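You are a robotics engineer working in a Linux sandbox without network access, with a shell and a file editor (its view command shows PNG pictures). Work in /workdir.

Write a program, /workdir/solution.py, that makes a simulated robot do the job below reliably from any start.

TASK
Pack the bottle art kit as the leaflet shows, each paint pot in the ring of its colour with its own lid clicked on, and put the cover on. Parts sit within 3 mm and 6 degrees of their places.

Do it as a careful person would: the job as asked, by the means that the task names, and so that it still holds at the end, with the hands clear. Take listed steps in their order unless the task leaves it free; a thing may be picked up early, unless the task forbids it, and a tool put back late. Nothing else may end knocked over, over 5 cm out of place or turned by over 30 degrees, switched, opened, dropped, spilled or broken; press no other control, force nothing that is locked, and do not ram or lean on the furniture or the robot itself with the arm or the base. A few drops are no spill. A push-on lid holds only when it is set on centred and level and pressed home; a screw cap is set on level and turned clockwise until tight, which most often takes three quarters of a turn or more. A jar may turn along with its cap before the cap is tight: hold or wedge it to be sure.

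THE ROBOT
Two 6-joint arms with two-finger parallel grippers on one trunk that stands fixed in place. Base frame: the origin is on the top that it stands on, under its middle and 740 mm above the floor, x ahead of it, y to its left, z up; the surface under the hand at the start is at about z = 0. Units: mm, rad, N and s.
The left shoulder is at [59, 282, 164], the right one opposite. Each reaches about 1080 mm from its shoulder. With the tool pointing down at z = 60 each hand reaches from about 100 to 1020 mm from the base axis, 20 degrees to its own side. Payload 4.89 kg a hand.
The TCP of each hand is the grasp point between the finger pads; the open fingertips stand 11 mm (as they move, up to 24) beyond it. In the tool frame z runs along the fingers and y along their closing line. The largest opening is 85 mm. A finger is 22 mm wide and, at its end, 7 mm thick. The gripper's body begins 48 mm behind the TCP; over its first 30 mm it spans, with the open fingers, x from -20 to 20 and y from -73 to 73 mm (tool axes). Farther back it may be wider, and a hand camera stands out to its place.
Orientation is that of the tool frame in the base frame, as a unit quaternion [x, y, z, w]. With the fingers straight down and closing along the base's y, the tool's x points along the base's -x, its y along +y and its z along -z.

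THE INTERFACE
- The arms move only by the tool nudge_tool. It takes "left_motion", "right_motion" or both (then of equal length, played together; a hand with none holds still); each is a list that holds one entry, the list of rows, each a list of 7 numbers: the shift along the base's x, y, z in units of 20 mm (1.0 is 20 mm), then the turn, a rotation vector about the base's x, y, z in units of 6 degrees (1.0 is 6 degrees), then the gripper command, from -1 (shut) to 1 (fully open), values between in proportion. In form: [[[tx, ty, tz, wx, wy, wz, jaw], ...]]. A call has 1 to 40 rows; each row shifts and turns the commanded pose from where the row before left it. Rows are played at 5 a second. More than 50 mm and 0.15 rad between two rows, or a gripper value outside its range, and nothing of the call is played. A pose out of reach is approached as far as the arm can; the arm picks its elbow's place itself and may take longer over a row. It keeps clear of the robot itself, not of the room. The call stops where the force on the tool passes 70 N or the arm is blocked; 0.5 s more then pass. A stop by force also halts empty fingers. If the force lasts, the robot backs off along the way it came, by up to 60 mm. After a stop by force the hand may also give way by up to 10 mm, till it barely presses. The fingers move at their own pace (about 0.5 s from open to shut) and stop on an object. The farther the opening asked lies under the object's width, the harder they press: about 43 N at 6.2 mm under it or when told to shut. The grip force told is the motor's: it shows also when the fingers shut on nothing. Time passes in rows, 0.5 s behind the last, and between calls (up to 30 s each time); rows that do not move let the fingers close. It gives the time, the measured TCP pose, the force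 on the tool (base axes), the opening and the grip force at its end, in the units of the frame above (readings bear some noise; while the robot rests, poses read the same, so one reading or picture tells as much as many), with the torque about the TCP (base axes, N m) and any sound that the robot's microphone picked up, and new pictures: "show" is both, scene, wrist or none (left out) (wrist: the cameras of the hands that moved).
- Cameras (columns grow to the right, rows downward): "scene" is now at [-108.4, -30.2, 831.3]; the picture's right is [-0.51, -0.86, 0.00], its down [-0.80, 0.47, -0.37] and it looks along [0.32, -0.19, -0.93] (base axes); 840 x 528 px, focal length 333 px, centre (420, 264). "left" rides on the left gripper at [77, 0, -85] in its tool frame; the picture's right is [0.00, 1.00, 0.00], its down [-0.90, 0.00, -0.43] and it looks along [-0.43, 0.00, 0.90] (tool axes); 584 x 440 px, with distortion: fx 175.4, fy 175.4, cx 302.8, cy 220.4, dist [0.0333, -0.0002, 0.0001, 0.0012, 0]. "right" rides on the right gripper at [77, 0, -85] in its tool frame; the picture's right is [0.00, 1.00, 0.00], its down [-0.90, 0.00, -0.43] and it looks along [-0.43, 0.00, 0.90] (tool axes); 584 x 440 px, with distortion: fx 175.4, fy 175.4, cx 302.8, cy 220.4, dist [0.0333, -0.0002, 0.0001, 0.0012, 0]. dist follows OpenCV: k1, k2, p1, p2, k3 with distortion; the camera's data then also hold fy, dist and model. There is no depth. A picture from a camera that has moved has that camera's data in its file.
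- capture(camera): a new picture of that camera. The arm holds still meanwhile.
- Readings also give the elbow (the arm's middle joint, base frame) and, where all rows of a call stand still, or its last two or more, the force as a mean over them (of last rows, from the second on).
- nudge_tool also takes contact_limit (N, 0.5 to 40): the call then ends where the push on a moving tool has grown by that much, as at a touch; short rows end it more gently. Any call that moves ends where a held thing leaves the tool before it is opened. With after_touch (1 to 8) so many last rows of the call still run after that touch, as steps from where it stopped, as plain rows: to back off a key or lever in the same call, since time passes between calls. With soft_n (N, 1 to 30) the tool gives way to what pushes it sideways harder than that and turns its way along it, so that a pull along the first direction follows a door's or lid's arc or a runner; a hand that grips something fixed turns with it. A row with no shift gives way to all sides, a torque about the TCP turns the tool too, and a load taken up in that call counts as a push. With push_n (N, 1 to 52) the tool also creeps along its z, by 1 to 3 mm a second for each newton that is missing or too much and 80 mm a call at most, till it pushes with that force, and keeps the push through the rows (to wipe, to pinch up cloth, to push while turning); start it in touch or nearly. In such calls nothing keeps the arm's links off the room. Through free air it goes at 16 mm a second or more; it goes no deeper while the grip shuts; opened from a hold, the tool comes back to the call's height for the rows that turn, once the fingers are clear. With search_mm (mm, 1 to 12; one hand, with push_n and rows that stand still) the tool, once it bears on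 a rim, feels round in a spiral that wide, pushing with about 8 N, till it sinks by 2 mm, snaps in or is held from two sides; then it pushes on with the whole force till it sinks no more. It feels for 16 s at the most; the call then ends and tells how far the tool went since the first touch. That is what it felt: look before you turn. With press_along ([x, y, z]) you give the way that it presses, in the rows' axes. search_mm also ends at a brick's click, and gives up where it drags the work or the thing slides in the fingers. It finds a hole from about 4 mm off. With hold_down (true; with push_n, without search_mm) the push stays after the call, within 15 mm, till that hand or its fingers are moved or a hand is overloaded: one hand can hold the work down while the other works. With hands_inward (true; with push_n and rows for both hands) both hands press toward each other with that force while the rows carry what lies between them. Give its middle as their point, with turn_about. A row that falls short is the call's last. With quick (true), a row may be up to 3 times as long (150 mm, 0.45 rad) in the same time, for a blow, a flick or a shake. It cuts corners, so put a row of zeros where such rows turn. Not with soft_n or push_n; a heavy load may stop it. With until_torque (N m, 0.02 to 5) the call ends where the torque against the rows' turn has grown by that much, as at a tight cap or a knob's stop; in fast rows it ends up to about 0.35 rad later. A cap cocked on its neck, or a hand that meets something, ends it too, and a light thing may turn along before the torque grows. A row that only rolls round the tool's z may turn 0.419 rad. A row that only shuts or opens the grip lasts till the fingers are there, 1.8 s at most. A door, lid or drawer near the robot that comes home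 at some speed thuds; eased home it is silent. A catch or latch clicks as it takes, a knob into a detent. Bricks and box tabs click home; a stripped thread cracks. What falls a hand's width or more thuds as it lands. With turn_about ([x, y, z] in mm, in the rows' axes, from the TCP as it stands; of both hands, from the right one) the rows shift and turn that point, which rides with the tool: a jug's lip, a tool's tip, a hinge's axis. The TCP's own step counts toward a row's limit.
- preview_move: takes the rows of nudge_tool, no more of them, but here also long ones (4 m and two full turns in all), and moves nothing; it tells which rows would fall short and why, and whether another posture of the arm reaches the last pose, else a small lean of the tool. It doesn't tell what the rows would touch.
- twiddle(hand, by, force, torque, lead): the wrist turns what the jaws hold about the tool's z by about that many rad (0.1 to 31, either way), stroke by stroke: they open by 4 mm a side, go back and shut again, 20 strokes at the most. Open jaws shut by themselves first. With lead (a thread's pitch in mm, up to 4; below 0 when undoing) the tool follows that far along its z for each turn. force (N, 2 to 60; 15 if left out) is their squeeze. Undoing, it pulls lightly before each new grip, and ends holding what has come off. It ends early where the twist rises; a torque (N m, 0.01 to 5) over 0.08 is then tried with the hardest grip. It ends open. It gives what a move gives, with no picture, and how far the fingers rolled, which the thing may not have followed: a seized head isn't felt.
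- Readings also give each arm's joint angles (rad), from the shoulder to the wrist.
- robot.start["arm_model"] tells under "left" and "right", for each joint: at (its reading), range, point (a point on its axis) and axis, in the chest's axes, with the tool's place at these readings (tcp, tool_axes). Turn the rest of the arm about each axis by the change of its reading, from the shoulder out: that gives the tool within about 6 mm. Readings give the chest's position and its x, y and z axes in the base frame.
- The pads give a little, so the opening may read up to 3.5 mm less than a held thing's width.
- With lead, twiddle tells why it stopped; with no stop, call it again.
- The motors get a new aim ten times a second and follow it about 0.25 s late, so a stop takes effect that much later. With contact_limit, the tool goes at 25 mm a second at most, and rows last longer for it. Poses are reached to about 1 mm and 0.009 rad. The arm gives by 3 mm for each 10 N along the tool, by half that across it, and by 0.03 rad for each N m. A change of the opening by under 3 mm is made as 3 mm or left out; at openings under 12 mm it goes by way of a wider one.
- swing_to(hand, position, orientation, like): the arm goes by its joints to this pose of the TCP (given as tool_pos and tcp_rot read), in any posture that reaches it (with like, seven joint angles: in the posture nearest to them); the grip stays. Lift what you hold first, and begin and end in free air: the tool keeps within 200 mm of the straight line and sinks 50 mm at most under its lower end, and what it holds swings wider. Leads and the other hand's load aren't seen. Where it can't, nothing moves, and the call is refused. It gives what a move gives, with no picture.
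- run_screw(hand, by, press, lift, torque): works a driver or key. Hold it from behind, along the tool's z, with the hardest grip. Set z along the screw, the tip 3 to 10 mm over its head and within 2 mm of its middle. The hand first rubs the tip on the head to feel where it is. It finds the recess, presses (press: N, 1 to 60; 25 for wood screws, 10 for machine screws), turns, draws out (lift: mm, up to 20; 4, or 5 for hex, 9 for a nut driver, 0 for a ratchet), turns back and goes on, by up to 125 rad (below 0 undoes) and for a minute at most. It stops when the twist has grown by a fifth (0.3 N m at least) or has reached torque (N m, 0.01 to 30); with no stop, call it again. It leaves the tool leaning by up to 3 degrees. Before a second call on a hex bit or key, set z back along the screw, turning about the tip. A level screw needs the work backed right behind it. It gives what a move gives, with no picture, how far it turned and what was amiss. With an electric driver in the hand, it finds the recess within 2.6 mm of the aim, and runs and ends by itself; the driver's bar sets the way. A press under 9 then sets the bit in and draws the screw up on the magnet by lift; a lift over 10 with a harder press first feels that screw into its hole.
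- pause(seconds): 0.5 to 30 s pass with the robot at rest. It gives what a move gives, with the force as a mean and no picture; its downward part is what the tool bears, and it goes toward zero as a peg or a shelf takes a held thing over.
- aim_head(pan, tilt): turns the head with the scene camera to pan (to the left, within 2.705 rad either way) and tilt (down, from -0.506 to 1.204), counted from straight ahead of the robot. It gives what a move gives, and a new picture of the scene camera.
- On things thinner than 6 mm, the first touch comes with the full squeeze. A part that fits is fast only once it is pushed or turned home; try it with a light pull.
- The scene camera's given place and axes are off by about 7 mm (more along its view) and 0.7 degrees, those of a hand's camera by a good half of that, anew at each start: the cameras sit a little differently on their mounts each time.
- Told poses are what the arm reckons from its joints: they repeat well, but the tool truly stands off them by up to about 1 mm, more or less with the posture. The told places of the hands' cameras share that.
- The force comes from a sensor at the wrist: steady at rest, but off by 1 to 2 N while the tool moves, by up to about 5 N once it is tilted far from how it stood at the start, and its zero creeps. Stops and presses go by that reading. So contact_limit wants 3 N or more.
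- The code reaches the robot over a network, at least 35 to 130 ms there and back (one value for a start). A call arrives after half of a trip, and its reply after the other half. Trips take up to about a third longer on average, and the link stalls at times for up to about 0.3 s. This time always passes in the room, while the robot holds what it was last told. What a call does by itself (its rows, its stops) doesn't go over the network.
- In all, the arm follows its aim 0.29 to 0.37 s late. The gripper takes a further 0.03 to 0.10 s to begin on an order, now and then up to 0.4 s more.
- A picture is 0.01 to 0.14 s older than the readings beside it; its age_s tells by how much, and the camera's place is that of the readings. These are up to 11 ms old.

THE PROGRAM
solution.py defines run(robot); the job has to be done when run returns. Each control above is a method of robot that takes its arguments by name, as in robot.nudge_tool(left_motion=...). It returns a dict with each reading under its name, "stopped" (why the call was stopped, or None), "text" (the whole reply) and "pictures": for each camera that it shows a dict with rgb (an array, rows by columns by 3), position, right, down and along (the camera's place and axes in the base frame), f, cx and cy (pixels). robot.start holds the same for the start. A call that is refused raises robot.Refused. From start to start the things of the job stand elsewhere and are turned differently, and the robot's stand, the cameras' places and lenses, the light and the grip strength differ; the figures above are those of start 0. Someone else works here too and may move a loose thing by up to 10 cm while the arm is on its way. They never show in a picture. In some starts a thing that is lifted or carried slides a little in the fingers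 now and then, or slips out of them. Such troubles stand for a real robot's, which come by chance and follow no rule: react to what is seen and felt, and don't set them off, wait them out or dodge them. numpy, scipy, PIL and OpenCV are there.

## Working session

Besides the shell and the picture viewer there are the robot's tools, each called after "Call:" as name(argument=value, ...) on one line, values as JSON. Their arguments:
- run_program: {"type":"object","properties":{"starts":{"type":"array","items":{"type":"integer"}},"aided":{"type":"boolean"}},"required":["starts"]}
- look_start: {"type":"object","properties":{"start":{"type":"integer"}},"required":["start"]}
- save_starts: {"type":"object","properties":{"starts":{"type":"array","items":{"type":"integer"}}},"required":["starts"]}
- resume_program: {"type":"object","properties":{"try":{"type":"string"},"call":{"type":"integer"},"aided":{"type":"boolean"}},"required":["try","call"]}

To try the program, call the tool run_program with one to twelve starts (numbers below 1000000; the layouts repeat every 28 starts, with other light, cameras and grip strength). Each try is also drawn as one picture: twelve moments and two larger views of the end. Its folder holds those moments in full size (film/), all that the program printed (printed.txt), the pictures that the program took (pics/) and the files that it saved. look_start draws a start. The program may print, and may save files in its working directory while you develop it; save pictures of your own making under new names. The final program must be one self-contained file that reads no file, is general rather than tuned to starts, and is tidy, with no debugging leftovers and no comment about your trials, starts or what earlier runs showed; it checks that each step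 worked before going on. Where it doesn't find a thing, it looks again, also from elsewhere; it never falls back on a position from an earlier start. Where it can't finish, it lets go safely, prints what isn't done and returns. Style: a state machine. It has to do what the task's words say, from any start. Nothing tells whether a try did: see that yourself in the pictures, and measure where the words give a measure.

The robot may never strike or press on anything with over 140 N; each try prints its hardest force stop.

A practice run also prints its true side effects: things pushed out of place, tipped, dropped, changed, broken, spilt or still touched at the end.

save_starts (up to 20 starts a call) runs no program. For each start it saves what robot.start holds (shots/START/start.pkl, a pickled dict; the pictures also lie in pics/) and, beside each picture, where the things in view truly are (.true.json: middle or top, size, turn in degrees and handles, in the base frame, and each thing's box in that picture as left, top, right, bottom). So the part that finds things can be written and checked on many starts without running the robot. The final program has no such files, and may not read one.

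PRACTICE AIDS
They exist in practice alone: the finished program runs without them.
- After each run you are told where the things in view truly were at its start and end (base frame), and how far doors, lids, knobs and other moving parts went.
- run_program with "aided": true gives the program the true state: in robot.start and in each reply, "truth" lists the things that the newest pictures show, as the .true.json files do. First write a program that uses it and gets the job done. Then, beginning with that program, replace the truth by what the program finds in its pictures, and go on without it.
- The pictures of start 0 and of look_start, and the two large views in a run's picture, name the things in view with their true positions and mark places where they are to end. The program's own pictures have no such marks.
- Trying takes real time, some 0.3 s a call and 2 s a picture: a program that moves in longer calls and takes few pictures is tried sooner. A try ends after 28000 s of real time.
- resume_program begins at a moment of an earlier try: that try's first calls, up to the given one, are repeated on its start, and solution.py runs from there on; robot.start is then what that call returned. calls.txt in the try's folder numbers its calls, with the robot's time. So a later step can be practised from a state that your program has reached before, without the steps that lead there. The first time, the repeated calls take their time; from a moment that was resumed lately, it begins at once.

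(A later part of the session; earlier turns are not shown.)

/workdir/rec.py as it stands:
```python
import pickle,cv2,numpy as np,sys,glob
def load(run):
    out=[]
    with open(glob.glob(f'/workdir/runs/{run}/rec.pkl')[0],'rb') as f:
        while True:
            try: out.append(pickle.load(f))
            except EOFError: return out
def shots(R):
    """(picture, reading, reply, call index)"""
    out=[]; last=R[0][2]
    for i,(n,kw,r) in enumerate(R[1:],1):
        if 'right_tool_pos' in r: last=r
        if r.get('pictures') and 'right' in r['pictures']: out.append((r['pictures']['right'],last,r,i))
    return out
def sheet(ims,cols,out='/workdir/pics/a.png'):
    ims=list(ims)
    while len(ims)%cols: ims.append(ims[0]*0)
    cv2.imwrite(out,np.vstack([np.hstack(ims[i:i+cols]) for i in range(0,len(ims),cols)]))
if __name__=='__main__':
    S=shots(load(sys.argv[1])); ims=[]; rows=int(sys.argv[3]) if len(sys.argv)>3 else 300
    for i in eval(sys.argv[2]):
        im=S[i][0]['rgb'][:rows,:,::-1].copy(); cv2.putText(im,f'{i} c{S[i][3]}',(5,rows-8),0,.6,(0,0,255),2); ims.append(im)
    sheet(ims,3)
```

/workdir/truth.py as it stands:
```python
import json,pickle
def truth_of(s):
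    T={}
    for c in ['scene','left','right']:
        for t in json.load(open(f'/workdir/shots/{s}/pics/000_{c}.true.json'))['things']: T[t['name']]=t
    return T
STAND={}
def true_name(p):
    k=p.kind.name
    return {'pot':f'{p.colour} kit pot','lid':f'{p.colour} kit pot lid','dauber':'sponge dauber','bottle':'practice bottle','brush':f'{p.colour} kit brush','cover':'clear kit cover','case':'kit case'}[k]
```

View /workdir/runs/035_start162/film.png

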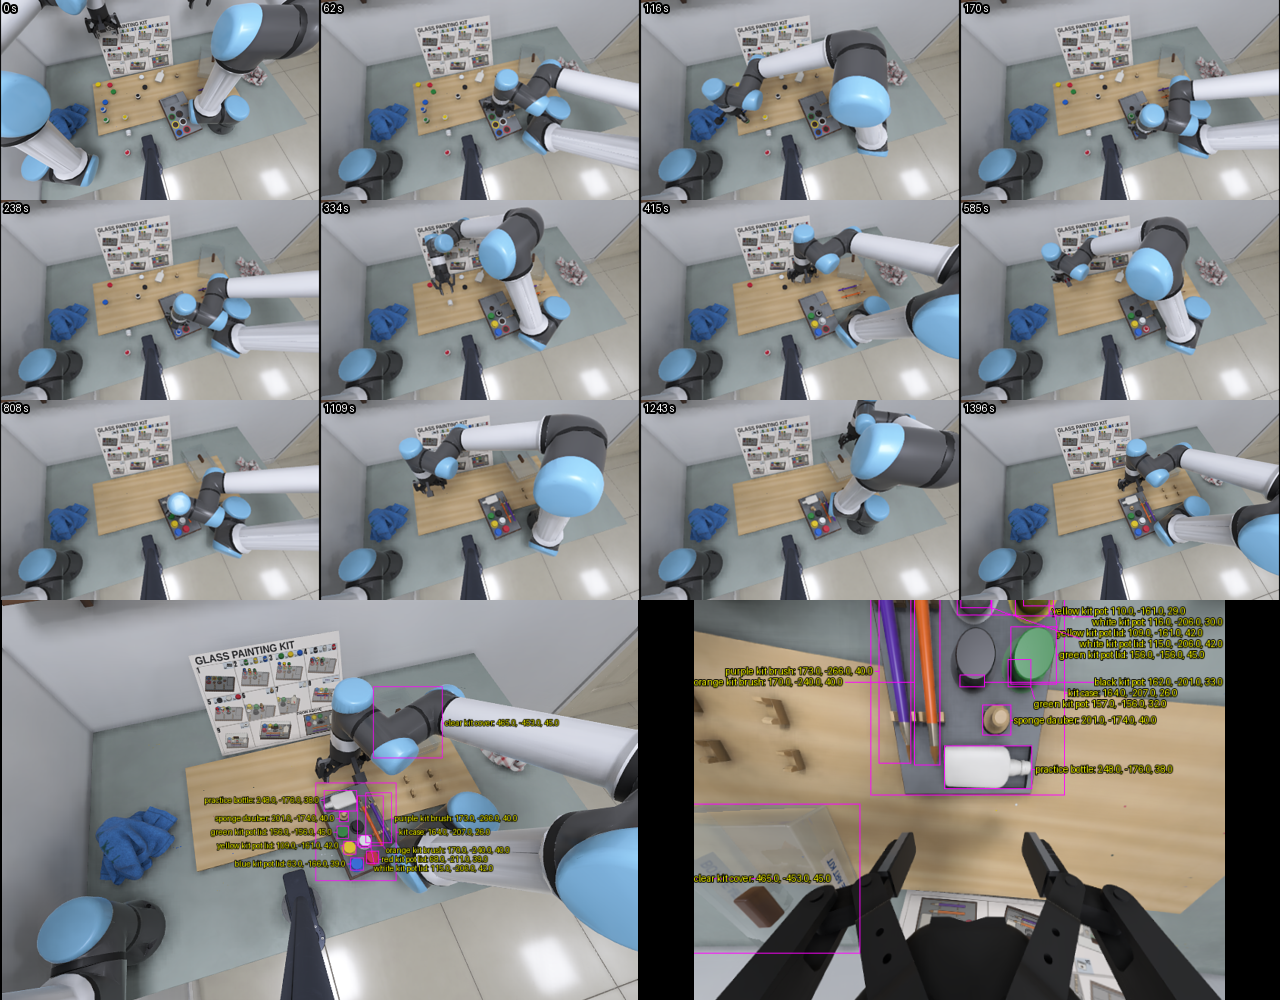

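```bash
cd /workdir && sed -n '1,30p;186,215p;373,456p' runs/035_start162/log.txt | cut -c1-230
```

```text
case 0.69 [166.19, -215.92, 20.0]
case 0.67 [159.55, -218.1, 30.0]
calibrated 7 [2.02, -4.77, 5.63] [-0.32, -0.15, 0.2] 1.13
board [506.9, -178.15] 0.03 96.0
found clear cover 0.85 0.91 [448.98, -533.04, 45.14] tilt 0.0 False T[449, -533, 45] y-27 t0
found purple brush 0.93 0.92 [272.39, -448.98, 23.43] tilt 90.07 False T[272, -448, 24] y-90 t9
found orange brush 0.8 0.89 [221.75, -448.55, 23.33] tilt 90.51 False T[222, -448, 24] y-90 t9
found white bottle 0.82 0.79 [441.09, -175.32, 19.04] tilt 0.0 False T[441, -175, 19] y-126 t0
found red lid 0.92 0.95 [464.64, 146.28, 14.17] tilt 0.0 False T[465, 146, 14] y-160 t0
found yellow lid 0.95 0.92 [487.44, 216.24, 14.26] tilt 0.0 False T[488, 216, 14] y76 t0
found blue lid 0.9 0.95 [353.65, 189.31, 14.27] tilt 0.0 False T[354, 189, 14] y4 t0
found black lid 0.91 0.92 [389.84, -60.79, 14.14] tilt 0.0 False 
found green lid 0.93 0.89 [410.7, 132.23, 14.16] tilt 0.0 False T[411, 132, 14] y-30 t0
found white pot 0.72 0.92 [135.09, 91.28, 13.97] tilt 92.62 False T[135, 91, 14] y89 t90
found white lid 0.85 0.82 [467.56, -57.74, 14.25] tilt 0.0 False T[468, -58, 14] y46 t0@26
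found red pot 0.6 0.84 [36.15, 115.1, 15.44] tilt 0.0 False T[37, 115, 15] y70 t0
found blue pot 0.6 0.82 [302.71, 203.28, 24.21] tilt 0.0 False T[303, 203, 24] y-118 t0
found black pot 0.69 0.75 [332.68, -5.88, 23.94] tilt 0.0 False T[333, -6, 24] y59 t0
found green pot 0.58 0.79 [235.68, 195.21, 23.77] tilt 0.0 False T[236, 195, 24] y114 t0
found yellow pot 0.6 0.73 [222.9, 90.87, 24.11] tilt 0.0 False T[223, 91, 24] y-52 t0
found sponge dauber 0.64 0.69 [415.12, -280.23, 29.47] tilt 0.0 False T[415, -280, 29] y81 t0
CHOOSE green pot 39 72 [365.25, -14.13, 3.68]
  case 0.98 393.47 [0.24, 0.09, 0.29, 0.07, -0.15, 0.04]
  call 43 [162.4, -199.6, 47.0] F [-0.7, -1.0, 1.4] w 0.0 stopped in row 6 (right hand): the force on the tool changed by as much as was asked; the  []
  case 0.98 395.27 [-0.28, 1.17, 0.06, -0.03, -0.13, -0.45]
CHOOSE green pot 46 112 [361.13, -15.09, 3.95]
  plan green pot cost 0.01 lean [0.0] open 46 spot None
  look 48 True 0.79 94.36 [0.24, -0.19, 0.23] [235.92, 195.02, 24.0] T[236, 195, 24] y114 t0
  hold 0.75 84.49 [-0.31, 0.06, -0.04, 0.01, -0.17, -0.0]
  grip 51 27.5 [-0.06, -0.48, 0.68] [-0.5, -0.5, 0.5]
  call 190 [294.9, 16.9, 39.2] F [1.8, 0.8, -1.7] w 27.5 stopped in row 18 (right hand): the force on the tool changed by as much as was asked; the []
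  check 193 True 0.77 61.23 [0.11, 0.89, -0.06, -0.0, 0.0, 0.0] [301.69, -19.17, 3.98] T[305, 28, 24] y-78 t0 T[163, -207, 26] y6 t4
CHOOSE white pot 193 350 [301.69, -19.17, 3.98]
  plan white pot cost 2.5 lean [15.0] open 46 spot None
  look 195 True 0.81 58.21 [0.36, 0.67, 0.0] [305.17, 28.2, 24.0] T[305, 28, 24] y-78 t0
  hold 0.47 38.7 [-0.13, 0.02, -0.12, -0.0, 0.06, -0.0]
  grip 198 27.5 [-0.6, -0.33, 0.07] [-0.3, 0.2, 1.5]
  held 0.56 35.81 | loose 0.7 [0.03, -0.02, 1.48, 0.01, -0.82, 0.02] 
  case 0.99 188.42 [-0.28, 0.13, -0.06, -0.1, -0.02, 0.1]
  load 201 [111.79, -207.37, 69.48] T[112, -208, 69] y-42 t4 off [0.17, 40.14, 0.27]
  held 0.73 35.81 | loose 0.8 [0.07, -0.01, -0.23, 0.01, 1.19, 0.01] 
  case 0.99 198.51 [0.04, 0.05, 0.2, -0.22, 0.03, -0.01]
  load 203 [113.59, -206.82, 44.99] T[114, -207, 45] y-42 t4 off [0.55, 15.38, 0.29]
  held 0.86 19.26 | loose 0.86 [-0.1, 0.03, -0.1, 0.0, 0.01, 0.0] 
  case 0.94 204.73 [0.19, -0.04, -0.02, 0.04, 0.17, -0.06]
  load 205 [114.67, -207.65, 34.07] T[115, -208, 34] y-42 t4 off [0.4, 4.27, 0.39]
  INSERT white pot 0 drop 4.19 force [-0.2, -0.2, 1.1] [0.4, 4.27, 0.39]
  case 0.99 209.46 [-0.29, -0.07, -0.12, 0.02, 0.07, 0.02]
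  check 208 False 0.6 41.09 [0.26, -0.15, -0.62, 0.15, 0.1, -0.0] [0.3, -0.62, 0.18] T[115, -207, 29] y-45 t4 T[163, -207, 26] y6 t4
LOST white pot
found white pot 0.7 0.56 [113.84, -207.86, 27.97] tilt 3.9 True T[115, -207, 29] y-45 t4
CHOOSE white pot 264 443 [0.79, -1.69, 0.14]
CHOOSE red pot 264 443 [329.28, -8.12, 3.77]
  plan red pot cost 2.51 lean [15.0] open 46 spot None
  look 266 False 0.36 88.05 [1.32, 0.08, 0.01] [37.48, 115.18, 15.45] T[92, 160, 15] y67 t0
LOST red pot
found red pot 0.64 0.76 [101.19, 166.58, 15.09] tilt 0.0 False T[101, 167, 15] y67 t0
CHOOSE red pot 274 475 [380.58, -12.58, 3.77]
  plan red pot cost 2.51 lean [15.0] open 46 spot None
  look 276 True 0.78 88.44 [-0.27, 0.69, -0.04] [100.92, 167.27, 15.05] T[101, 167, 15] y67 t0
CHOOSE orange brush 411 698 [0.79, 0.15, 0.16]
CHOOSE clear cover 411 698 [433.95, -34.88, 33.71]
  case 0.92 250.24 [0.28, -0.28, 0.11, -0.48, 0.3, 0.05]
  case 0.95 204.53 [-0.17, 0.29, 0.06, 0.72, -0.44, 0.01]
  audit green lid 0.66 113.37 [0.55, -0.38, -0.37, -0.04, 0.18, -0.0]
  audit yellow lid 0.69 102.29 [0.13, 0.04, -0.0, 0.14, 0.25, -0.0]
  audit blue lid 0.72 89.84 [0.16, 0.2, -0.09, -0.03, -0.13, 0.0]
  audit black lid 0.63 105.03 [0.04, 0.58, -0.23, -0.12, 0.13, 0.0]
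  audit white lid 0.79 96.8 [0.76, 0.03, -0.32, 0.11, 0.4, 0.0]
  audit red lid 0.68 87.33 [0.12, -0.06, -1.25, 0.09, -0.13, -0.0]
  audit sponge dauber 0.99 49.74 [-0.03, -0.3, -0.49, 0.12, 0.14, 0.0]
  audit white bottle 0.96 141.82 [0.05, 0.17, 1.29, 0.43, 0.16, -0.17]
  audit purple brush 0.93 230.82 [0.33, 0.14, -0.06, -0.0, -0.26, 0.64]
  audit orange brush 0.98 226.14 [-0.25, -0.17, 0.08, -0.0, -0.42, -0.09]
CHOOSE green lid 415 702 [0.53, -0.37, 0.3]
CHOOSE yellow lid 415 702 [0.51, -0.0, 0.29]
CHOOSE blue lid 415 702 [0.79, -0.1, 0.11]
CHOOSE black lid 415 702 [1.03, -0.23, 0.19]
CHOOSE white lid 415 702 [0.96, -0.32, 0.38]
CHOOSE red lid 415 702 [0.64, -1.25, 0.25]
CHOOSE sponge dauber 415 702 [0.27, -0.5, 0.12]
CHOOSE white bottle 415 702 [0.47, 1.29, 0.51]
CHOOSE purple brush 415 702 [0.36, -0.06, 0.45]
CHOOSE orange brush 415 702 [0.69, 0.08, 0.4]
CHOOSE clear cover 415 702 [433.92, -34.16, 33.78]
  plan clear cover cost 0.63 lean [0.0] open 34 spot None
  look 417 True 0.89 99.99 [-0.11, 0.33, -0.0] [448.87, -532.71, 45.14] T[449, -533, 45] y-27 t0
  hold 0.83 74.54 [-0.28, 0.02, 0.07, 0.07, -0.05, 0.13]
  grip 420 16.0 [-0.2, -0.47, 0.02] [1.0, 0.7, 0.7]
  held 0.83 39.42 | loose 0.83 [0.06, -0.01, -0.02, 0.0, 0.07, 0.03] 
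  case 0.66 250.17 [0.23, -0.0, 0.11, 0.42, -0.43, 0.17]
  load 423 [158.23, -206.3, 94.66] T[158, -207, 94] y6 t5 off [0.82, 40.22, 0.65]
  held 0.85 39.42 | loose 0.85 [0.06, -0.01, -0.04, 0.01, 0.09, 0.07] 
  case 0.7 258.66 [-0.36, 0.06, -0.05, 0.39, 0.46, -0.27]
  load 425 [159.1, -207.24, 70.67] T[159, -207, 71] y6 t5 off [0.64, 16.28, 0.59]
SETBACK 426 no way is free for the clear cover
SETBACK 427 no way is free for the clear cover
  held 0.48 39.42 | loose 0.47 [-0.0, 0.0, 0.01, -0.0, -0.19, -0.04] 
  load 429 [463.2, -453.65, 86.47] T[468, -453, 86] y6 t10 off [391.25, 10.62, 5.29]
  call 430 [464.0, -453.6, 113.6] F [-0.3, -0.1, -1.7] w 16.0 stopped in row 6 (right hand): the force on the tool changed by as much as was asked; the  []
SETBACK 430 the clear cover did not come down on the board
  held 0.51 39.41 | loose 0.66 [-0.86, 0.01, 0.68, -0.03, -9.86, -0.15] 
  load 432 [466.07, -452.19, 85.28] T[471, -452, 86] y6 t11 off [392.49, 9.21, 4.08]
  call 433 [465.0, -453.2, 113.4] F [-0.8, -0.8, -2.2] w 16.0 stopped in row 6 (right hand): the force on the tool changed by as much as was asked; the  []
SETBACK 433 the clear cover did not come down on the board
  held 0.48 39.42 | loose 0.59 [0.28, 0.01, -1.92, 0.0, -4.74, 0.02] 
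  load 435 [464.71, -453.26, 85.27] T[470, -453, 85] y6 t10 off [392.1, 9.31, 4.3]
  call 436 [465.3, -453.4, 112.1] F [-0.5, 0.4, -1.8] w 16.0 stopped in row 7 (right hand): the force on the tool changed by as much as was asked; the  []
SETBACK 436 the clear cover did not come down on the board
  held 0.49 39.42 | loose 0.91 [0.09, 0.0, 0.12, 0.01, -9.79, 0.07] SLID
  load 438 [469.58, -452.49, 85.21] T[469, -453, 85] y6 t9 off [395.41, 8.87, 5.06]
  held 0.85 37.59 | loose 0.85 [0.06, 0.0, -0.05, -0.0, 0.01, 0.0] 
  load 440 [464.13, -453.55, 85.72] T[464, -454, 85] y6 t0 off [391.86, 9.81, 4.15]
  call 441 [468.4, -452.7, 91.4] F [-0.6, -0.3, -1.6] w 16.0 stopped in row 17 (right hand): the force on the tool changed by as much as was asked; the []
  check 444 True 0.92 95.66 [-0.41, 0.14, 0.06, 0.0, 0.0, 0.05] [389.72, -30.79, 4.35] T[465, -453, 45] y6 t0 T[164, -207, 26] y6 t4
CHOOSE clear cover 444 763 [389.72, -30.79, 4.35]
  case 0.86 285.36 [0.33, -0.47, -0.49, 0.29, 0.59, 0.21]
  case 0.79 174.14 [0.29, 0.41, 0.71, -0.49, -0.71, -0.08]
  audit green lid 0.58 115.54 [0.25, 0.61, -2.13, -0.21, 0.09, 0.0]
  audit yellow lid 0.61 65.53 [-0.41, 0.37, -1.4, 0.15, -0.04, 0.0]
  audit blue lid 0.65 63.21 [0.03, 0.28, -0.31, -0.16, -0.06, -0.0]
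  audit black lid 0.67 107.53 [-0.05, -0.44, -1.9, -0.0, -0.12, 0.0]
  audit white lid 0.75 64.3 [-0.01, 0.24, -1.38, -0.07, -0.01, 0.0]
  audit red lid 0.45 58.71 [-0.1, 0.21, -1.71, 0.02, -0.04, 0.0]
  audit sponge dauber 0.43 63.08 [-0.0, 0.15, -0.26, 0.01, -0.02, 0.0]
LOST sponge dauber
  audit white bottle 0.97 186.7 [-0.32, 0.08, -1.14, 0.68, 0.76, 0.1]
  audit purple brush 0.78 224.77 [-0.97, 0.18, -0.87, 0.0, 0.52, 0.32]
  audit orange brush 0.95 210.36 [-0.8, 0.18, -0.78, 0.0, 0.53, 0.19]
found sponge dauber 0.69 0.62 [192.92, -176.1, 44.98] tilt 45.76 False T[194, -176, 43] y-117 t46
CHOOSE green lid 456 777 [0.94, -2.13, 0.48]
CHOOSE yellow lid 456 777 [0.72, -1.4, 0.32]
CHOOSE blue lid 456 777 [1.01, -0.31, 0.23]
CHOOSE black lid 456 777 [0.61, -1.9, 0.14]
CHOOSE white lid 456 777 [1.02, -1.38, 0.34]
CHOOSE red lid 456 777 [0.73, -1.71, 0.3]
CHOOSE sponge dauber 456 777 [8.35, 3.72, 41.36]
  plan sponge dauber cost 13.19 lean [22.68] open 20 spot None
  look 458 True 0.78 33.84 [-0.14, -0.65, 0.08] [192.68, -176.68, 44.97] T[194, -176, 43] y-117 t46
  call 460 [179.8, -175.4, 74.0] F [0.2, 0.6, 1.2] w 20.3 stopped in row 12 (right hand): the force on the tool changed by as much as was asked; the []
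LOST sponge dauber
SETBACK 461 the fingers met something above the sponge dauber
found sponge dauber 0.69 0.51 [193.35, -176.56, 44.5] tilt 44.99 False T[194, -177, 43] y-120 t46
CHOOSE sponge dauber 517 900 [8.07, 3.21, 40.63]
```

```bash
cd /workdir && sed -n '474,580p' runs/035_start162/log.txt | cut -c1-230; cat devlib.py
```

```text
LOST sponge dauber
SETBACK 644 the fingers met something above the sponge dauber
found sponge dauber 0.69 0.56 [193.51, -178.53, 45.31] tilt 48.72 False T[194, -179, 44] y-127 t49
CHOOSE sponge dauber 702 1289 [8.55, 4.02, 44.64]
  plan sponge dauber cost 9.78 lean [30.18] open 32 spot None
  look 704 True 0.7 63.51 [0.43, -0.37, 0.08] [193.91, -178.91, 45.36] T[194, -179, 44] y-127 t49
  hold 0.62 24.57 [-0.65, 0.0, -0.3, 0.0, -0.11, 0.0]
  grip 707 14.0 [-0.17, 0.07, 0.85] [-0.5, -1.2, 2.1]
  held 0.78 23.68 | loose 0.78 [0.06, 0.0, 0.08, -0.0, 0.07, -0.0] 
  case 0.95 64.64 [0.62, 0.09, -0.38, 0.3, 0.26, 0.17]
  load 710 [199.13, -174.86, 82.08] T[198, -175, 79] y-152 t5 off [0.21, 40.65, 0.68]
  held 0.62 23.68 | loose 0.78 [0.0, 0.0, -1.27, -0.0, -3.98, -0.03] 
  case 0.93 80.88 [-0.39, 0.34, -0.6, -0.26, 0.16, 0.1]
  load 712 [200.98, -174.53, 57.38] T[200, -174, 54] y-152 t5 off [0.78, 16.73, 0.28]
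  call 713 [216.0, -176.8, 70.3] F [0.1, 2.3, 1.7] w 14.0 stopped in row 6 (right hand): the force on the tool changed by as much as was asked; the  []
  held 0.65 23.68 | loose 0.65 [0.05, 0.01, 0.05, -0.0, 0.03, -0.01] 
  case 0.9 82.14 [0.0, 0.15, -0.27, -0.1, 0.05, -0.09]
  load 714 [200.48, -174.15, 53.76] T[199, -174, 51] y-152 t5 off [0.37, 13.51, 0.52]
  INSERT sponge dauber 0 drop 0.0 force [0.1, 2.3, 1.7] [0.37, 13.51, 0.52]
  held 0.7 23.68 | loose 0.83 [0.07, -0.03, -1.58, 0.0, -4.7, 0.1] 
  case 0.9 80.69 [-0.1, -0.5, -0.14, 0.09, 0.06, 0.12]
  load 716 [200.7, -173.41, 56.51] T[199, -173, 53] y-152 t4 off [0.96, 16.37, 0.21]
  held 0.78 23.68 | loose 0.78 [0.06, 0.01, 0.07, 0.0, 0.03, 0.0] 
  case 0.86 61.85 [0.12, 0.11, -0.14, 0.06, 0.05, -0.02]
  load 719 [198.79, -174.66, 80.24] T[197, -175, 77] y-137 t5 off [0.39, 40.33, 0.2]
  held 0.67 23.68 | loose 0.75 [0.09, 0.01, -1.69, -0.0, -1.36, -0.06] 
  case 0.92 76.75 [-0.42, 0.2, 0.06, -0.03, 0.07, -0.05]
  load 721 [201.05, -174.46, 55.36] T[200, -175, 52] y-137 t5 off [0.85, 15.37, 0.1]
  held 0.89 23.4 | loose 0.89 [0.04, -0.0, 0.03, 0.0, 0.01, 0.0] 
  case 0.98 98.15 [-0.32, 0.45, 0.08, -0.14, -0.12, 0.01]
  load 724 [198.4, -173.65, 80.34] T[199, -175, 77] y-62 t4 off [0.27, 40.37, 0.38]
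  held 0.81 23.4 | loose 0.81 [0.02, -0.0, 0.0, 0.0, -0.01, 0.01] 
  case 0.96 128.11 [0.63, 0.17, 0.37, -0.1, -0.09, 0.13]
  load 726 [200.93, -174.11, 55.59] T[201, -176, 53] y-62 t4 off [1.03, 15.11, 0.2]
  call 727 [202.6, -156.1, 58.2] F [-0.2, 3.2, 3.9] w 14.0 stopped in row 15 (right hand): the force on the tool changed by as much as was asked; the []
  held 0.78 14.72 | loose 0.78 [0.04, 0.01, 0.03, 0.0, 0.0, 0.0] 
  case 0.94 143.15 [0.15, 0.13, 0.08, 0.26, 1.8, -0.14]
  load 728 [201.2, -172.82, 42.71] T[201, -175, 40] y-62 t4 off [0.73, 3.35, 1.88]
  INSERT sponge dauber 3 drop 0.0 force [-0.2, 3.2, 3.9] [0.73, 3.35, 1.88]
  case 0.88 74.04 [-0.82, -0.32, -0.32, -0.31, -1.31, -0.14]
  check 731 True 0.95 36.45 [-0.13, -0.09, 1.44, 0.04, -0.16, 0.0] [0.16, 1.44, 0.17] T[201, -174, 40] y-62 t4 T[164, -207, 26] y6 t4
CHOOSE sponge dauber 731 1353 [0.16, 1.44, 0.17]
CHOOSE white bottle 731 1353 [0.62, 1.66, 0.93]
CHOOSE purple brush 731 1353 [1.37, 0.18, 0.92]
CHOOSE orange brush 731 1353 [1.21, 0.38, 0.82]
CHOOSE clear cover 731 1353 [390.2, -27.96, 3.56]
  case 0.9 268.01 [0.12, -0.25, 0.2, 0.46, -0.29, 0.21]
  case 0.91 252.02 [0.1, 0.29, -0.13, -0.19, 0.05, -0.05]
  audit green lid 0.61 105.03 [-0.02, 0.08, 0.23, -0.02, -0.1, -0.0]
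  audit yellow lid 0.75 112.22 [0.15, -0.06, -0.49, -0.01, 0.1, 0.0]
  audit blue lid 0.71 123.19 [-0.15, -0.06, -0.88, -0.24, -0.27, 0.0]
  audit black lid 0.69 109.75 [-0.05, -0.15, -0.97, -0.09, -0.09, 0.0]
  audit white lid 0.79 118.9 [-0.25, 0.21, -0.36, 0.13, 0.19, -0.0]
  audit red lid 0.68 128.03 [0.29, 0.07, -0.64, -0.23, 0.36, 0.0]
  audit sponge dauber 0.99 66.08 [0.14, -0.34, 0.74, -0.01, 0.05, 0.0]
  audit white bottle 0.94 225.03 [-1.27, 0.59, 1.39, -0.23, 1.16, -0.28]
  audit purple brush 0.82 231.01 [-0.21, 0.62, -0.41, -0.0, 0.93, -0.19]
  audit orange brush 0.88 254.28 [-0.18, 0.77, -0.51, 0.0, 1.03, -0.0]
CHOOSE green lid 735 1357 [1.1, 0.22, 0.42]
CHOOSE yellow lid 735 1357 [0.69, -0.5, 0.4]
CHOOSE blue lid 735 1357 [0.88, -0.88, 0.6]
CHOOSE black lid 735 1357 [0.53, -0.98, 0.24]
CHOOSE white lid 735 1357 [0.96, -0.37, 0.57]
CHOOSE red lid 735 1357 [1.13, -0.65, 0.13]
CHOOSE sponge dauber 735 1357 [0.42, 0.75, 0.11]
CHOOSE white bottle 735 1357 [1.63, 1.39, 1.49]
CHOOSE purple brush 735 1357 [1.24, -0.41, 0.14]
CHOOSE orange brush 735 1357 [0.53, -0.5, 0.27]
CHOOSE clear cover 735 1357 [390.07, -27.82, 3.77]
  plan clear cover cost 6.0 lean [12.0] open 34 spot None
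  look 737 True 0.83 95.83 [0.22, -0.08, -0.11] [464.87, -453.12, 44.95] T[465, -453, 45] y6 t0
  hold 0.77 70.26 [-0.2, 0.04, -0.06, 0.01, 0.26, 0.06]
  grip 740 16.0 [-0.6, -0.04, 0.09] [-0.6, 1.1, 0.0]
  held 0.85 35.54 | loose 0.85 [-0.0, -0.0, -0.04, 0.0, 0.04, 0.02] 
  case 0.69 252.01 [0.03, -0.36, 0.14, 0.29, -0.11, -0.03]
  load 743 [158.13, -206.3, 93.34] T[158, -206, 93] y6 t4 off [0.96, 39.76, 0.3]
SETBACK 743 no way is free for the clear cover
SETBACK 744 no way is free for the clear cover
  held 0.85 35.54 | loose 0.85 [-0.06, 0.01, 0.04, -0.0, -0.13, 0.04] 
  load 746 [464.6, -453.6, 85.92] T[465, -453, 86] y7 t0 off [392.05, 13.67, 4.54]
  call 747 [460.0, -453.6, 93.8] F [-0.3, 0.1, -2.1] w 16.0 stopped in row 18 (right hand): the force on the tool changed by as much as was asked; the []
  check 750 True 0.88 99.31 [-0.05, 0.13, -0.05, -0.0, -0.0, 0.1] [390.09, -27.23, 3.87] T[465, -453, 45] y6 t0 T[164, -207, 26] y6 t4
CHOOSE clear cover 750 1391 [390.09, -27.23, 3.87]
  case 0.9 288.27 [0.05, 0.04, 0.33, 0.32, 0.25, 0.09]
  case 0.78 167.44 [-0.16, -0.05, -0.27, 0.09, -0.47, -0.13]
  audit green lid 0.62 116.02 [-0.07, 0.28, -1.11, -0.17, -0.05, 0.0]
  audit yellow lid 0.65 62.13 [0.12, 0.37, -1.01, 0.04, 0.04, 0.0]
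  audit blue lid 0.5 63.29 [0.19, 0.23, -0.35, -0.26, -0.09, 0.0]
  audit black lid 0.73 107.55 [0.0, 0.13, -1.11, -0.05, -0.02, 0.0]
  audit white lid 0.83 61.71 [0.05, 0.19, -0.74, -0.06, 0.01, 0.0]
  audit red lid 0.48 59.17 [-0.2, -0.29, -0.09, 0.14, -0.13, -0.0]
  audit sponge dauber 0.97 63.54 [0.07, 0.22, 0.05, -0.32, 0.01, 0.0]
  audit white bottle 0.9 201.8 [0.03, 0.42, 0.61, -0.36, 0.6, 0.13]
  audit purple brush 0.84 223.18 [0.36, -0.03, -0.29, -0.0, 0.38, -0.04]
  audit orange brush 0.99 213.33 [0.25, 0.07, -0.28, 0.0, 0.39, -0.12]
CHOOSE green lid 754 1396 [1.21, -1.11, 0.54]
CHOOSE yellow lid 754 1396 [1.09, -1.01, 0.45]
CHOOSE blue lid 754 1396 [1.21, -0.35, 0.85]
CHOOSE black lid 754 1396 [0.67, -1.12, 0.29]
CHOOSE white lid 754 1396 [1.13, -0.74, 0.56]
CHOOSE red lid 754 1396 [0.89, -0.09, 0.08]
CHOOSE sponge dauber 754 1396 [0.2, 0.06, 0.3]
CHOOSE white bottle 754 1396 [1.75, 0.61, 1.88]
CHOOSE purple brush 754 1396 [0.88, -0.29, 0.46]
CHOOSE orange brush 754 1396 [0.38, -0.29, 0.63]
CHOOSE clear cover 754 1396 [390.17, -26.38, 4.11]
import glob,os
for f in sorted(glob.glob('/workdir/src/p*.py')): exec(compile(open(f).read(),f,'exec'))
from rec import load,shots,sheet
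from truth import true_name
np.set_printoptions(precision=2,suppress=True,linewidth=200)
RUNS=sorted(os.path.basename(r) for r in glob.glob('/workdir/runs/01[12]_*'))
def tool_of(rd): return shift(rd['right_tool_pos'])@turn(Rotation.from_quat(rd['right_tcp_rot']).as_rotvec())
_r=load('011_start0')[0][2]; TOLD=told_mount(_r['pictures']['right'],tool_of(_r))
def views_of(S,mount=TOLD): return [View(p,tool_of(rd),rd['right_gripper_width'],mount) for p,rd,_,_ in S]
def true_pose(p,t):
    R=turn(t['yaw']*DEG*Z)
    if p.kind is BRUSH: R=R@turn(90*DEG*Y)
    elif p.kind is BOTTLE: R=turn((t['yaw']+90)*DEG*Z)
    elif t['tilt']: R=turn((1 if p.kind is LID else -1)*t['tilt']*DEG*Y)@(R if not p.kind.round else np.eye(4))
    mid=p.kind.middle if p.kind is not CASE else np.array([0,0,17-FOAM_TOP])
    return shift(t['centre'])@R@shift(-mid)
def true_world(S):
    T={}
    for s in S[::-1]:
        for t in s[2].get('truth',[]): T[t['name']]=t
    w=World()
    for p in [w.case]+w.parts:
        if true_name(p) in T: p.pose=true_pose(p,T[true_name(p)])
    return w
def overlay(view,items,centre,half=45,k=4):
    c=np.round(view.project(np.array(centre,float))).astype(int); x0,y0=c-half
    im=cv2.warpAffine(view.image[:,:,::-1].copy(),np.array([[k,0,-x0*k],[0,k,-y0*k]],float),(2*half*k,2*half*k),flags=cv2.INTER_CUBIC).clip(0,255).astype(np.uint8)
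    for shape,pose,*h in items:
        s=Sighting(view,shape,pose,1.5,*h)
        for p,m,c in zip(view.project(s.points),s.misses,s.contrast):
            cv2.circle(im,tuple(np.round((p-(x0,y0))*k).astype(int)),1,(0,255,0) if abs(m)<.7 and c>3.5 else (255,0,255),-1)
    return im
VERB=False
def LOG(*a):
    if VERB: print(*[np.round(x,2) if isinstance(x,(np.ndarray,np.floating,float)) else x for x in a])
import pickle
def setup(run,n=12,layers=True):
    S=shots(load(run)); tw=true_world(S[:12]); m,c,board,bal=pickle.load(open(f'/workdir/cal/{run}.pkl','rb'))
    V=views_of(S[:n],m)
    for v in V*layers: add_layers(v,bal)
    w=World(); w.board=tw.board=board; w.case.pose=c
    return S,tw,V,w,m,bal

class REC: n=0; clock=0
def TRUE(p): return ''

def dumps(run):
    out=[]
    with open(f'/workdir/runs/{run}/dump.pkl','rb') as f:
        while True:
            try: out.append(pickle.load(f))
            except EOFError: return out
def world_of(d):
    w=World(); w.board=d['board']; w.case.pose=d['case']; w.surveyed=True
    for p,(pose,packed) in zip(w.parts,d['parts']): p.pose,p.packed=pose,packed
    w.racks=[Solid(a,b) for a,b in d['racks']]
    if 'fixtures' in d: w.fixtures=[Solid(a,b) for a,b in d['fixtures']]; w.refused=d['refused']
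    elif w.board is not None: w.set_board(w.board@shift(-3,0,0),0)
    return w
class Run:
    def __init__(s,run):
        s.name=run; s.R=load(run); s.S={x[3]:x for x in shots(s.R)}; s.D={d['n']:d for d in dumps(run)}
    def view(s,n,layers=True):
        d=s.D[n]; v=views_of([s.S[n]],d['mount'])[0]
        if layers: add_layers(v,d['bal'])
        return v
    def truth(s,n,part):
        return next((t for t in s.S[n][2].get('truth',[]) if t['name']==true_name(part)),None)
    def tool(s,n): return tool_of(s.S[n][1])
def moved(frame, change): return frame @ motion(change) @ inverse(frame)
```

```bash
cd /workdir && cat src/p1_geom.py | sed -n '60,318p'
```

```text
    return points @ pose[:, :3, :3].transpose(0, 2, 1) + pose[:, None, :3, 3]


def pivoted(pose, point, rotvec):
    """The pose, turned about a point."""
    return shift(point) @ turn(rotvec) @ shift(-point) @ pose


def swing(a, b):
    """The smallest turn that takes direction a to direction b."""
    axis = np.cross(a, b)
    if np.linalg.norm(axis) < 1e-9:
        axis = np.cross(a, X if abs(a[0]) < 0.9 else Y) * 1e-6
    return turn(unit(axis) * angle_between(a, b))


def angle_between(a, b):
    return np.arctan2(np.linalg.norm(np.cross(a, b)), np.dot(a, b))


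def tilt_of(pose):
    return angle_between(pose[:3, 2], Z)


def yaw_of(pose):
    return np.arctan2(pose[1, 0], pose[0, 0])


def gap(a, b):
    return np.linalg.norm(a[:3, 3] - b[:3, 3])


def mismatch(poses, pose, lever):
    """How far each of the poses is from the given one; a turn counts as the way that it makes at the lever's end."""
    return np.linalg.norm(poses[:, :3, 3] - pose[:3, 3], axis=1) + lever * angle_of(poses @ inverse(pose))


def circle(radius, z=0.0, count=40, centre=(0, 0)):
    angle = np.arange(count) * 2 * np.pi / count
    return np.column_stack([centre[0] + radius * np.cos(angle),
                            centre[1] + radius * np.sin(angle), np.full(count, z)])


DOWN = turn(np.pi * Y)      # tool pointing down, its camera toward the robot


class Solid:
    """A box, or with round=True a cylinder along its z: what has to be kept clear of."""

    def __init__(self, pose, half, round=False):
        self.pose, self.half, self.round = pose, np.array(half, float), round

    def at(self, pose):
        return Solid(pose @ self.pose, self.half, self.round)

    def distance(self, points):
        q = np.abs((points - self.pose[:3, 3]) @ self.pose[:3, :3])
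        if self.round:
            q = np.stack([np.hypot(q[..., 0], q[..., 1]), q[..., 2]], -1) - self.half[1:]
        else:
            q = q - self.half
        return np.linalg.norm(np.maximum(q, 0), axis=-1) + np.minimum(q.max(-1), 0)

    def corners(self):
        if self.round:
            local = np.vstack([circle(self.half[0], z, 16) for z in (-self.half[2], self.half[2])])
        else:
            local = np.array(list(itertools.product((-1, 1), repeat=3))) * self.half
        return carry(self.pose, local)

    def skin(self, spacing=25.0):
        """Points spread over the surface."""
        steps = [np.linspace(-h, h, int(2 * h / spacing) + 2) for h in self.half]
        if self.round:
            local = np.vstack([circle(self.half[0], z, 12) for z in steps[2]])
        else:
            local = np.array(list(itertools.product(*steps)))
            local = local[np.isclose(np.abs(local), self.half).sum(1) >= 2]
        return carry(self.pose, local)


def box(low, high):
    low, high = np.array(low, float), np.array(high, float)
    return Solid(shift((low + high) / 2), (high - low) / 2)


def rod(a, b, radius):
    a, b = np.array(a, float), np.array(b, float)
    return Solid(shift((a + b) / 2) @ swing(Z, b - a), (radius, radius, np.linalg.norm(b - a) / 2), True)


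# ---------------------------------------------------------------------------
# The robot: kinematics and shape of the right arm (the left is its mirror image)
# ---------------------------------------------------------------------------
SHOULDER = np.array([60.0, -420.0, 164.0])
UPPER_ARM, FOREARM, WRIST_LINK, HAND_LENGTH, WRIST_OFFSET = 425.0, 392.0, 100.0, 242.0, 134.0
CHAIN = [(shift(SHOULDER), Z), (np.eye(4), Y), (shift(0, 0, UPPER_ARM), Y),         # way to each joint, and its axis
         (shift(0, 7, FOREARM) @ turn(90 * DEG * Y), -Y), (shift(0, WRIST_OFFSET - 7, WRIST_LINK), -Z),
         (shift(0, HAND_LENGTH, 0) @ turn(90 * DEG * Y) @ turn(-90 * DEG * X), Z)]
JOINT_LOW = np.array([-2.9, -1.6, 0.25, -1.1, 0.3, -2.98])
JOINT_HIGH = np.array([2.9, 1.9, 2.8, 4.7, 2.84, 2.98])
PARKED = np.array([90, 0, 20, 20, 90, 0]) * DEG
MIRROR = np.diag([1.0, -1.0, 1.0, 1.0])
CAMERA_AT = np.array([77.0, 0.0, -85.0])
FULL_OPENING = 85.0


def link_frames(q):
    """Forward kinematics: for rows of angles, the base's frame and that behind each joint, the tool's last."""
    frames = [np.tile(np.eye(4), (len(q), 1, 1))]
    for (way, axis), angles in zip(CHAIN, q.T):
        joint = frames[0].copy()
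        joint[:, :3, :3] = Rotation.from_rotvec(np.outer(angles, axis)).as_matrix()
        frames.append(frames[-1] @ way @ joint)
    return frames


def joints_for(tools):
    """Inverse kinematics in the elbow-up posture; NaN where a pose is out of reach."""
    x, axis = tools[:, :3, 0], tools[:, :3, 2]
    last = tools[:, :3, 3] - HAND_LENGTH * axis - SHOULDER
    with np.errstate(invalid='ignore'):
        q1 = np.arctan2(last[:, 1], last[:, 0]) - np.arcsin(WRIST_OFFSET / np.hypot(last[:, 0], last[:, 1]))
        ahead = np.outer(np.cos(q1), X) + np.outer(np.sin(q1), Y)
        q5 = np.arccos((axis * np.cross(Z, ahead)).sum(1))
        pitch = np.arctan2(-(axis * ahead).sum(1), -axis[:, 2])
        link = np.cos(pitch)[:, None] * ahead - np.outer(np.sin(pitch), Z)
        first = last - WRIST_LINK * link
        out, up = (first * ahead).sum(1), first[:, 2]
        q3 = np.arccos((out ** 2 + up ** 2 - UPPER_ARM ** 2 - FOREARM ** 2) / (2 * UPPER_ARM * FOREARM))
    q2 = np.arctan2(out, up) - np.arctan2(FOREARM * np.sin(q3), UPPER_ARM + FOREARM * np.cos(q3))
    q6 = np.arctan2((np.cross(x, link) * axis).sum(1), -(link * x).sum(1))
    return np.column_stack([q1, q2, q3, q2 + q3 - pitch, q5, q6])


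# The robot as the arm's controller keeps it apart from itself: capsules (frame, start, end, radius).
STAND = [(0, (0, 0, 0), (0, 0, 26), 52), (0, (0, 0, 0), (0, 0, 81), 32), (0, (-2, 0, 103), (-75, 0, 409), 18),
         (0, (-86, 0, 419), (-100, 0, 900), 18), (0, (64, 412, 42), (43, 427, 175), 87),
         (0, (53, 446, 160), (-82, 414, 187), 75), (0, (-84, 428, 164), (-81, 426, 589), 54)]
BASE = [(0, (73, -415, 35), (50, -421, 190), 86)]
UPPER = [(1, (0, 56, 13), (0, 134, -2), 69), (2, (0, 135, -6), (0, 152, 384), 82)]
ELBOW = [(3, (0, 18, -6), (0, 124, 7), 64)]
LOWER = [(3, (0, -14, 12), (0, 18, 414), 49)]
WRIST = [(4, (0, -17, 11), (0, 116, -9), 49), (4, (0, 143, -37), (0, 145, 104), 21), (5, (0, -31, 0), (0, 90, 0), 37)]
HAND = [(6, (0, 0, -129), (-9, 0, -101), 47), (6, (0, -60, -47), (0, 60, -47), 19),
        (6, (0, -46, 0), (0, 46, 0), 12), (6, (49, 0, -110), (80, 0, -98), 17)]
KEPT_APART = [(UPPER[1:] + ELBOW + LOWER + WRIST + HAND, STAND), (WRIST + HAND, BASE + UPPER),
              (LOWER, BASE), (HAND, LOWER)]


def capsules_at(frames, capsules):
    """Starts, spans and radii of the capsules."""
    ends = np.stack([carry(frames[frame], (start, end)) for frame, start, end, _ in capsules], 1)
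    return ends[:, :, 0], ends[:, :, 1] - ends[:, :, 0], np.array([capsule[3] for capsule in capsules], float)


def room_between(first, second):
    """The least distance between two sets of capsules, for each pose."""
    u, v, w = first[1][:, :, None], second[1][:, None], first[0][:, :, None] - second[0][:, None]
    uu, uv, vv, uw, vw = ((a * b).sum(-1) for a, b in ((u, u), (u, v), (v, v), (u, w), (v, w)))
    s = np.clip((uv * vw - vv * uw) / np.maximum(uu * vv - uv ** 2, 1e-6), 0, 1)
    t = np.clip((uv * s + vw) / vv, 0, 1)
    s = np.clip((uv * t - uw) / np.maximum(uu, 1e-6), 0, 1)
    between_axes = np.linalg.norm(w + s[..., None] * u - t[..., None] * v, axis=-1)
    return (between_axes - first[2][:, None] - second[2]).min((1, 2))


def bare_links(frames, capsules):
    """The links with their true thickness."""
    starts, spans, radii = capsules_at(frames, capsules)
    return starts, spans, np.clip(radii, 44, 62)


def fingertip(opening):
    """How far the fingertips stand beyond the TCP."""
    return float(np.interp(opening, [0, 15, 30, 46, 60, 85], [23.8, 24.2, 23.3, 21.4, 18.9, 11.0]))


def hand_balls(opening):
    """The gripper and its camera as balls (x, y, z, radius) in the tool frame."""
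    tip, half = fingertip(opening), opening / 2
    finger = [(x, half + y, tip - back, 0) for x in (-11, -4, 4, 11)
              for y, back in ((0, 0), (7.5, 0), (0, 9), (7.5, 9), (0, 19), (8.5, 19), (14, 30), (23, 41))]
    finger += [(x, half + 25, tip - back, 8) for x in (-7, 7) for back in (51, 68)]
    finger += [(0, 56, -80, 15), (10, 28, -58, 12), (-10, 28, -58, 12)]
    body = [(0, 0, -68, 22), (0, 0, -100, 39), (0, 0, -125, 40),
            (-34, 0, -119, 23), (85, 0, -97, 23), (55, 0, -118, 18)]
    return np.array(finger + [(x, -y, z, r) for x, y, z, r in finger] + body, float)


TABLE = box((-1500, -1500, -100), (1500, 1500, 0))
ROBOT_BODY = [rod((0, 0, 0), (0, 0, 42), 50), rod((0, 0, 0), (0, 0, 100), 30), box((-130, -28, 78), (73, 28, 102)),
              rod((-15, 0, 100), (-83, 0, 390), 27), rod((-83, 0, 390), (-100, 0, 900), 30),
              rod((60, -420, 0), (60, -420, 225), 68), rod((60, 420, 0), (60, 420, 235), 76),
              rod((60, 420, 164), (-140, 420, 164), 62)]


class Space:
    """Tells how much room the arm, the hand and its load have.

    fixed: the room's fixtures; loose: what the hand has to pass; refused: poses that the arm would not take.
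    """

    def __init__(self, fixed, loose, refused):
        self.fixed, self.loose, self.refused = fixed, loose, refused

    def arm_room(self, tools, opening, load=None):
        """Spare room toward the robot itself and the fixtures; negative where a pose won't do."""
        q = joints_for(tools)
        room = np.full(len(q), -1e3)
        valid = ((q > JOINT_LOW) & (q < JOINT_HIGH)).all(1)
        if valid.any():
            frames, tools = link_frames(q[valid]), tools[valid]
            rooms = [room_between(capsules_at(frames, a), capsules_at(frames, b)) - 4 for a, b in KEPT_APART]
            starts, spans, radii = bare_links(frames, ELBOW + LOWER + WRIST)
            arm = starts[:, None] + np.linspace(0, 1, 6)[:, None, None] * spans[:, None]
            hand, hand_radii = self.hand_points(tools, opening)
            rooms += [(solid.distance(arm) - radii).min((1, 2)) - 12
                      for solid in self.fixed + [TABLE.at(shift(0, 0, 15))]]
            rooms += [(solid.distance(hand) - hand_radii).min(1) - 5 for solid in self.fixed + ROBOT_BODY]
            rooms += [mismatch(tools, pose, 150) - 25 for pose in self.refused]
            if load is not None:
                held = carry(tools, load)
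                rooms += [solid.distance(held).min(1) - 4 for solid in self.fixed + ROBOT_BODY]
                rooms += [room_between((held, 0 * held, np.zeros(len(load))), bare_links(frames, UPPER + LOWER)) - 6]
            room[valid] = np.min(rooms, 0)
        return room

    def hand_room(self, tools, opening, load=None):
        """Distance from the hand and its load to the nearest loose thing or surface."""
        points, radii = self.hand_points(tools, opening)
        if load is not None:
            points, radii = np.concatenate([points, carry(tools, load)], 1), np.append(radii, np.zeros(len(load)))
        middle = (points.max((0, 1)) + points.min((0, 1))) / 2
        reach = np.linalg.norm(points - middle, axis=-1).max() + 60
        rooms = [(solid.distance(points) - radii).min(1) for solid in self.loose if solid.distance(middle) < reach]
        return np.min(rooms + [np.full(len(tools), 60.0)], 0)

    @staticmethod
    def hand_points(tools, opening):
        balls = hand_balls(opening)
        return carry(tools, balls[:, :3]), balls[:, 3]


def blend(a, b, extra_turns=0, step=15.0, turn_step=0.06):
    """Poses from a to b: straight, turning about the vertical, with the lean carried along in the hand's frame."""
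    def split(tool):
        x, y, z, w = Rotation.from_matrix((tool @ DOWN.T)[:3, :3]).as_quat()
        yaw = 2 * np.arctan2(z, w)
        return yaw, rotvec_of(turn(-yaw * Z) @ tool @ DOWN.T)
    (yaw_a, lean_a), (yaw_b, lean_b) = split(a), split(b)
    roll = (yaw_b - yaw_a + np.pi) % (2 * np.pi) - np.pi + 2 * np.pi * extra_turns
    count = int(max(gap(a, b) / step, np.hypot(roll, np.linalg.norm(lean_b - lean_a)) / turn_step)) + 1
    share = np.linspace(0, 1, count + 1)[:, None]
    tools = np.tile(np.eye(4), (count + 1, 1, 1))
    turned = Rotation.from_rotvec((yaw_a + share * roll) * Z) * Rotation.from_rotvec(lean_a + share * (lean_b - lean_a))
    tools[:, :3, :3] = turned.as_matrix() @ DOWN[:3, :3]
    tools[:, :3, 3] = a[:3, 3] + share * (b[:3, 3] - a[:3, 3])
    return tools
```

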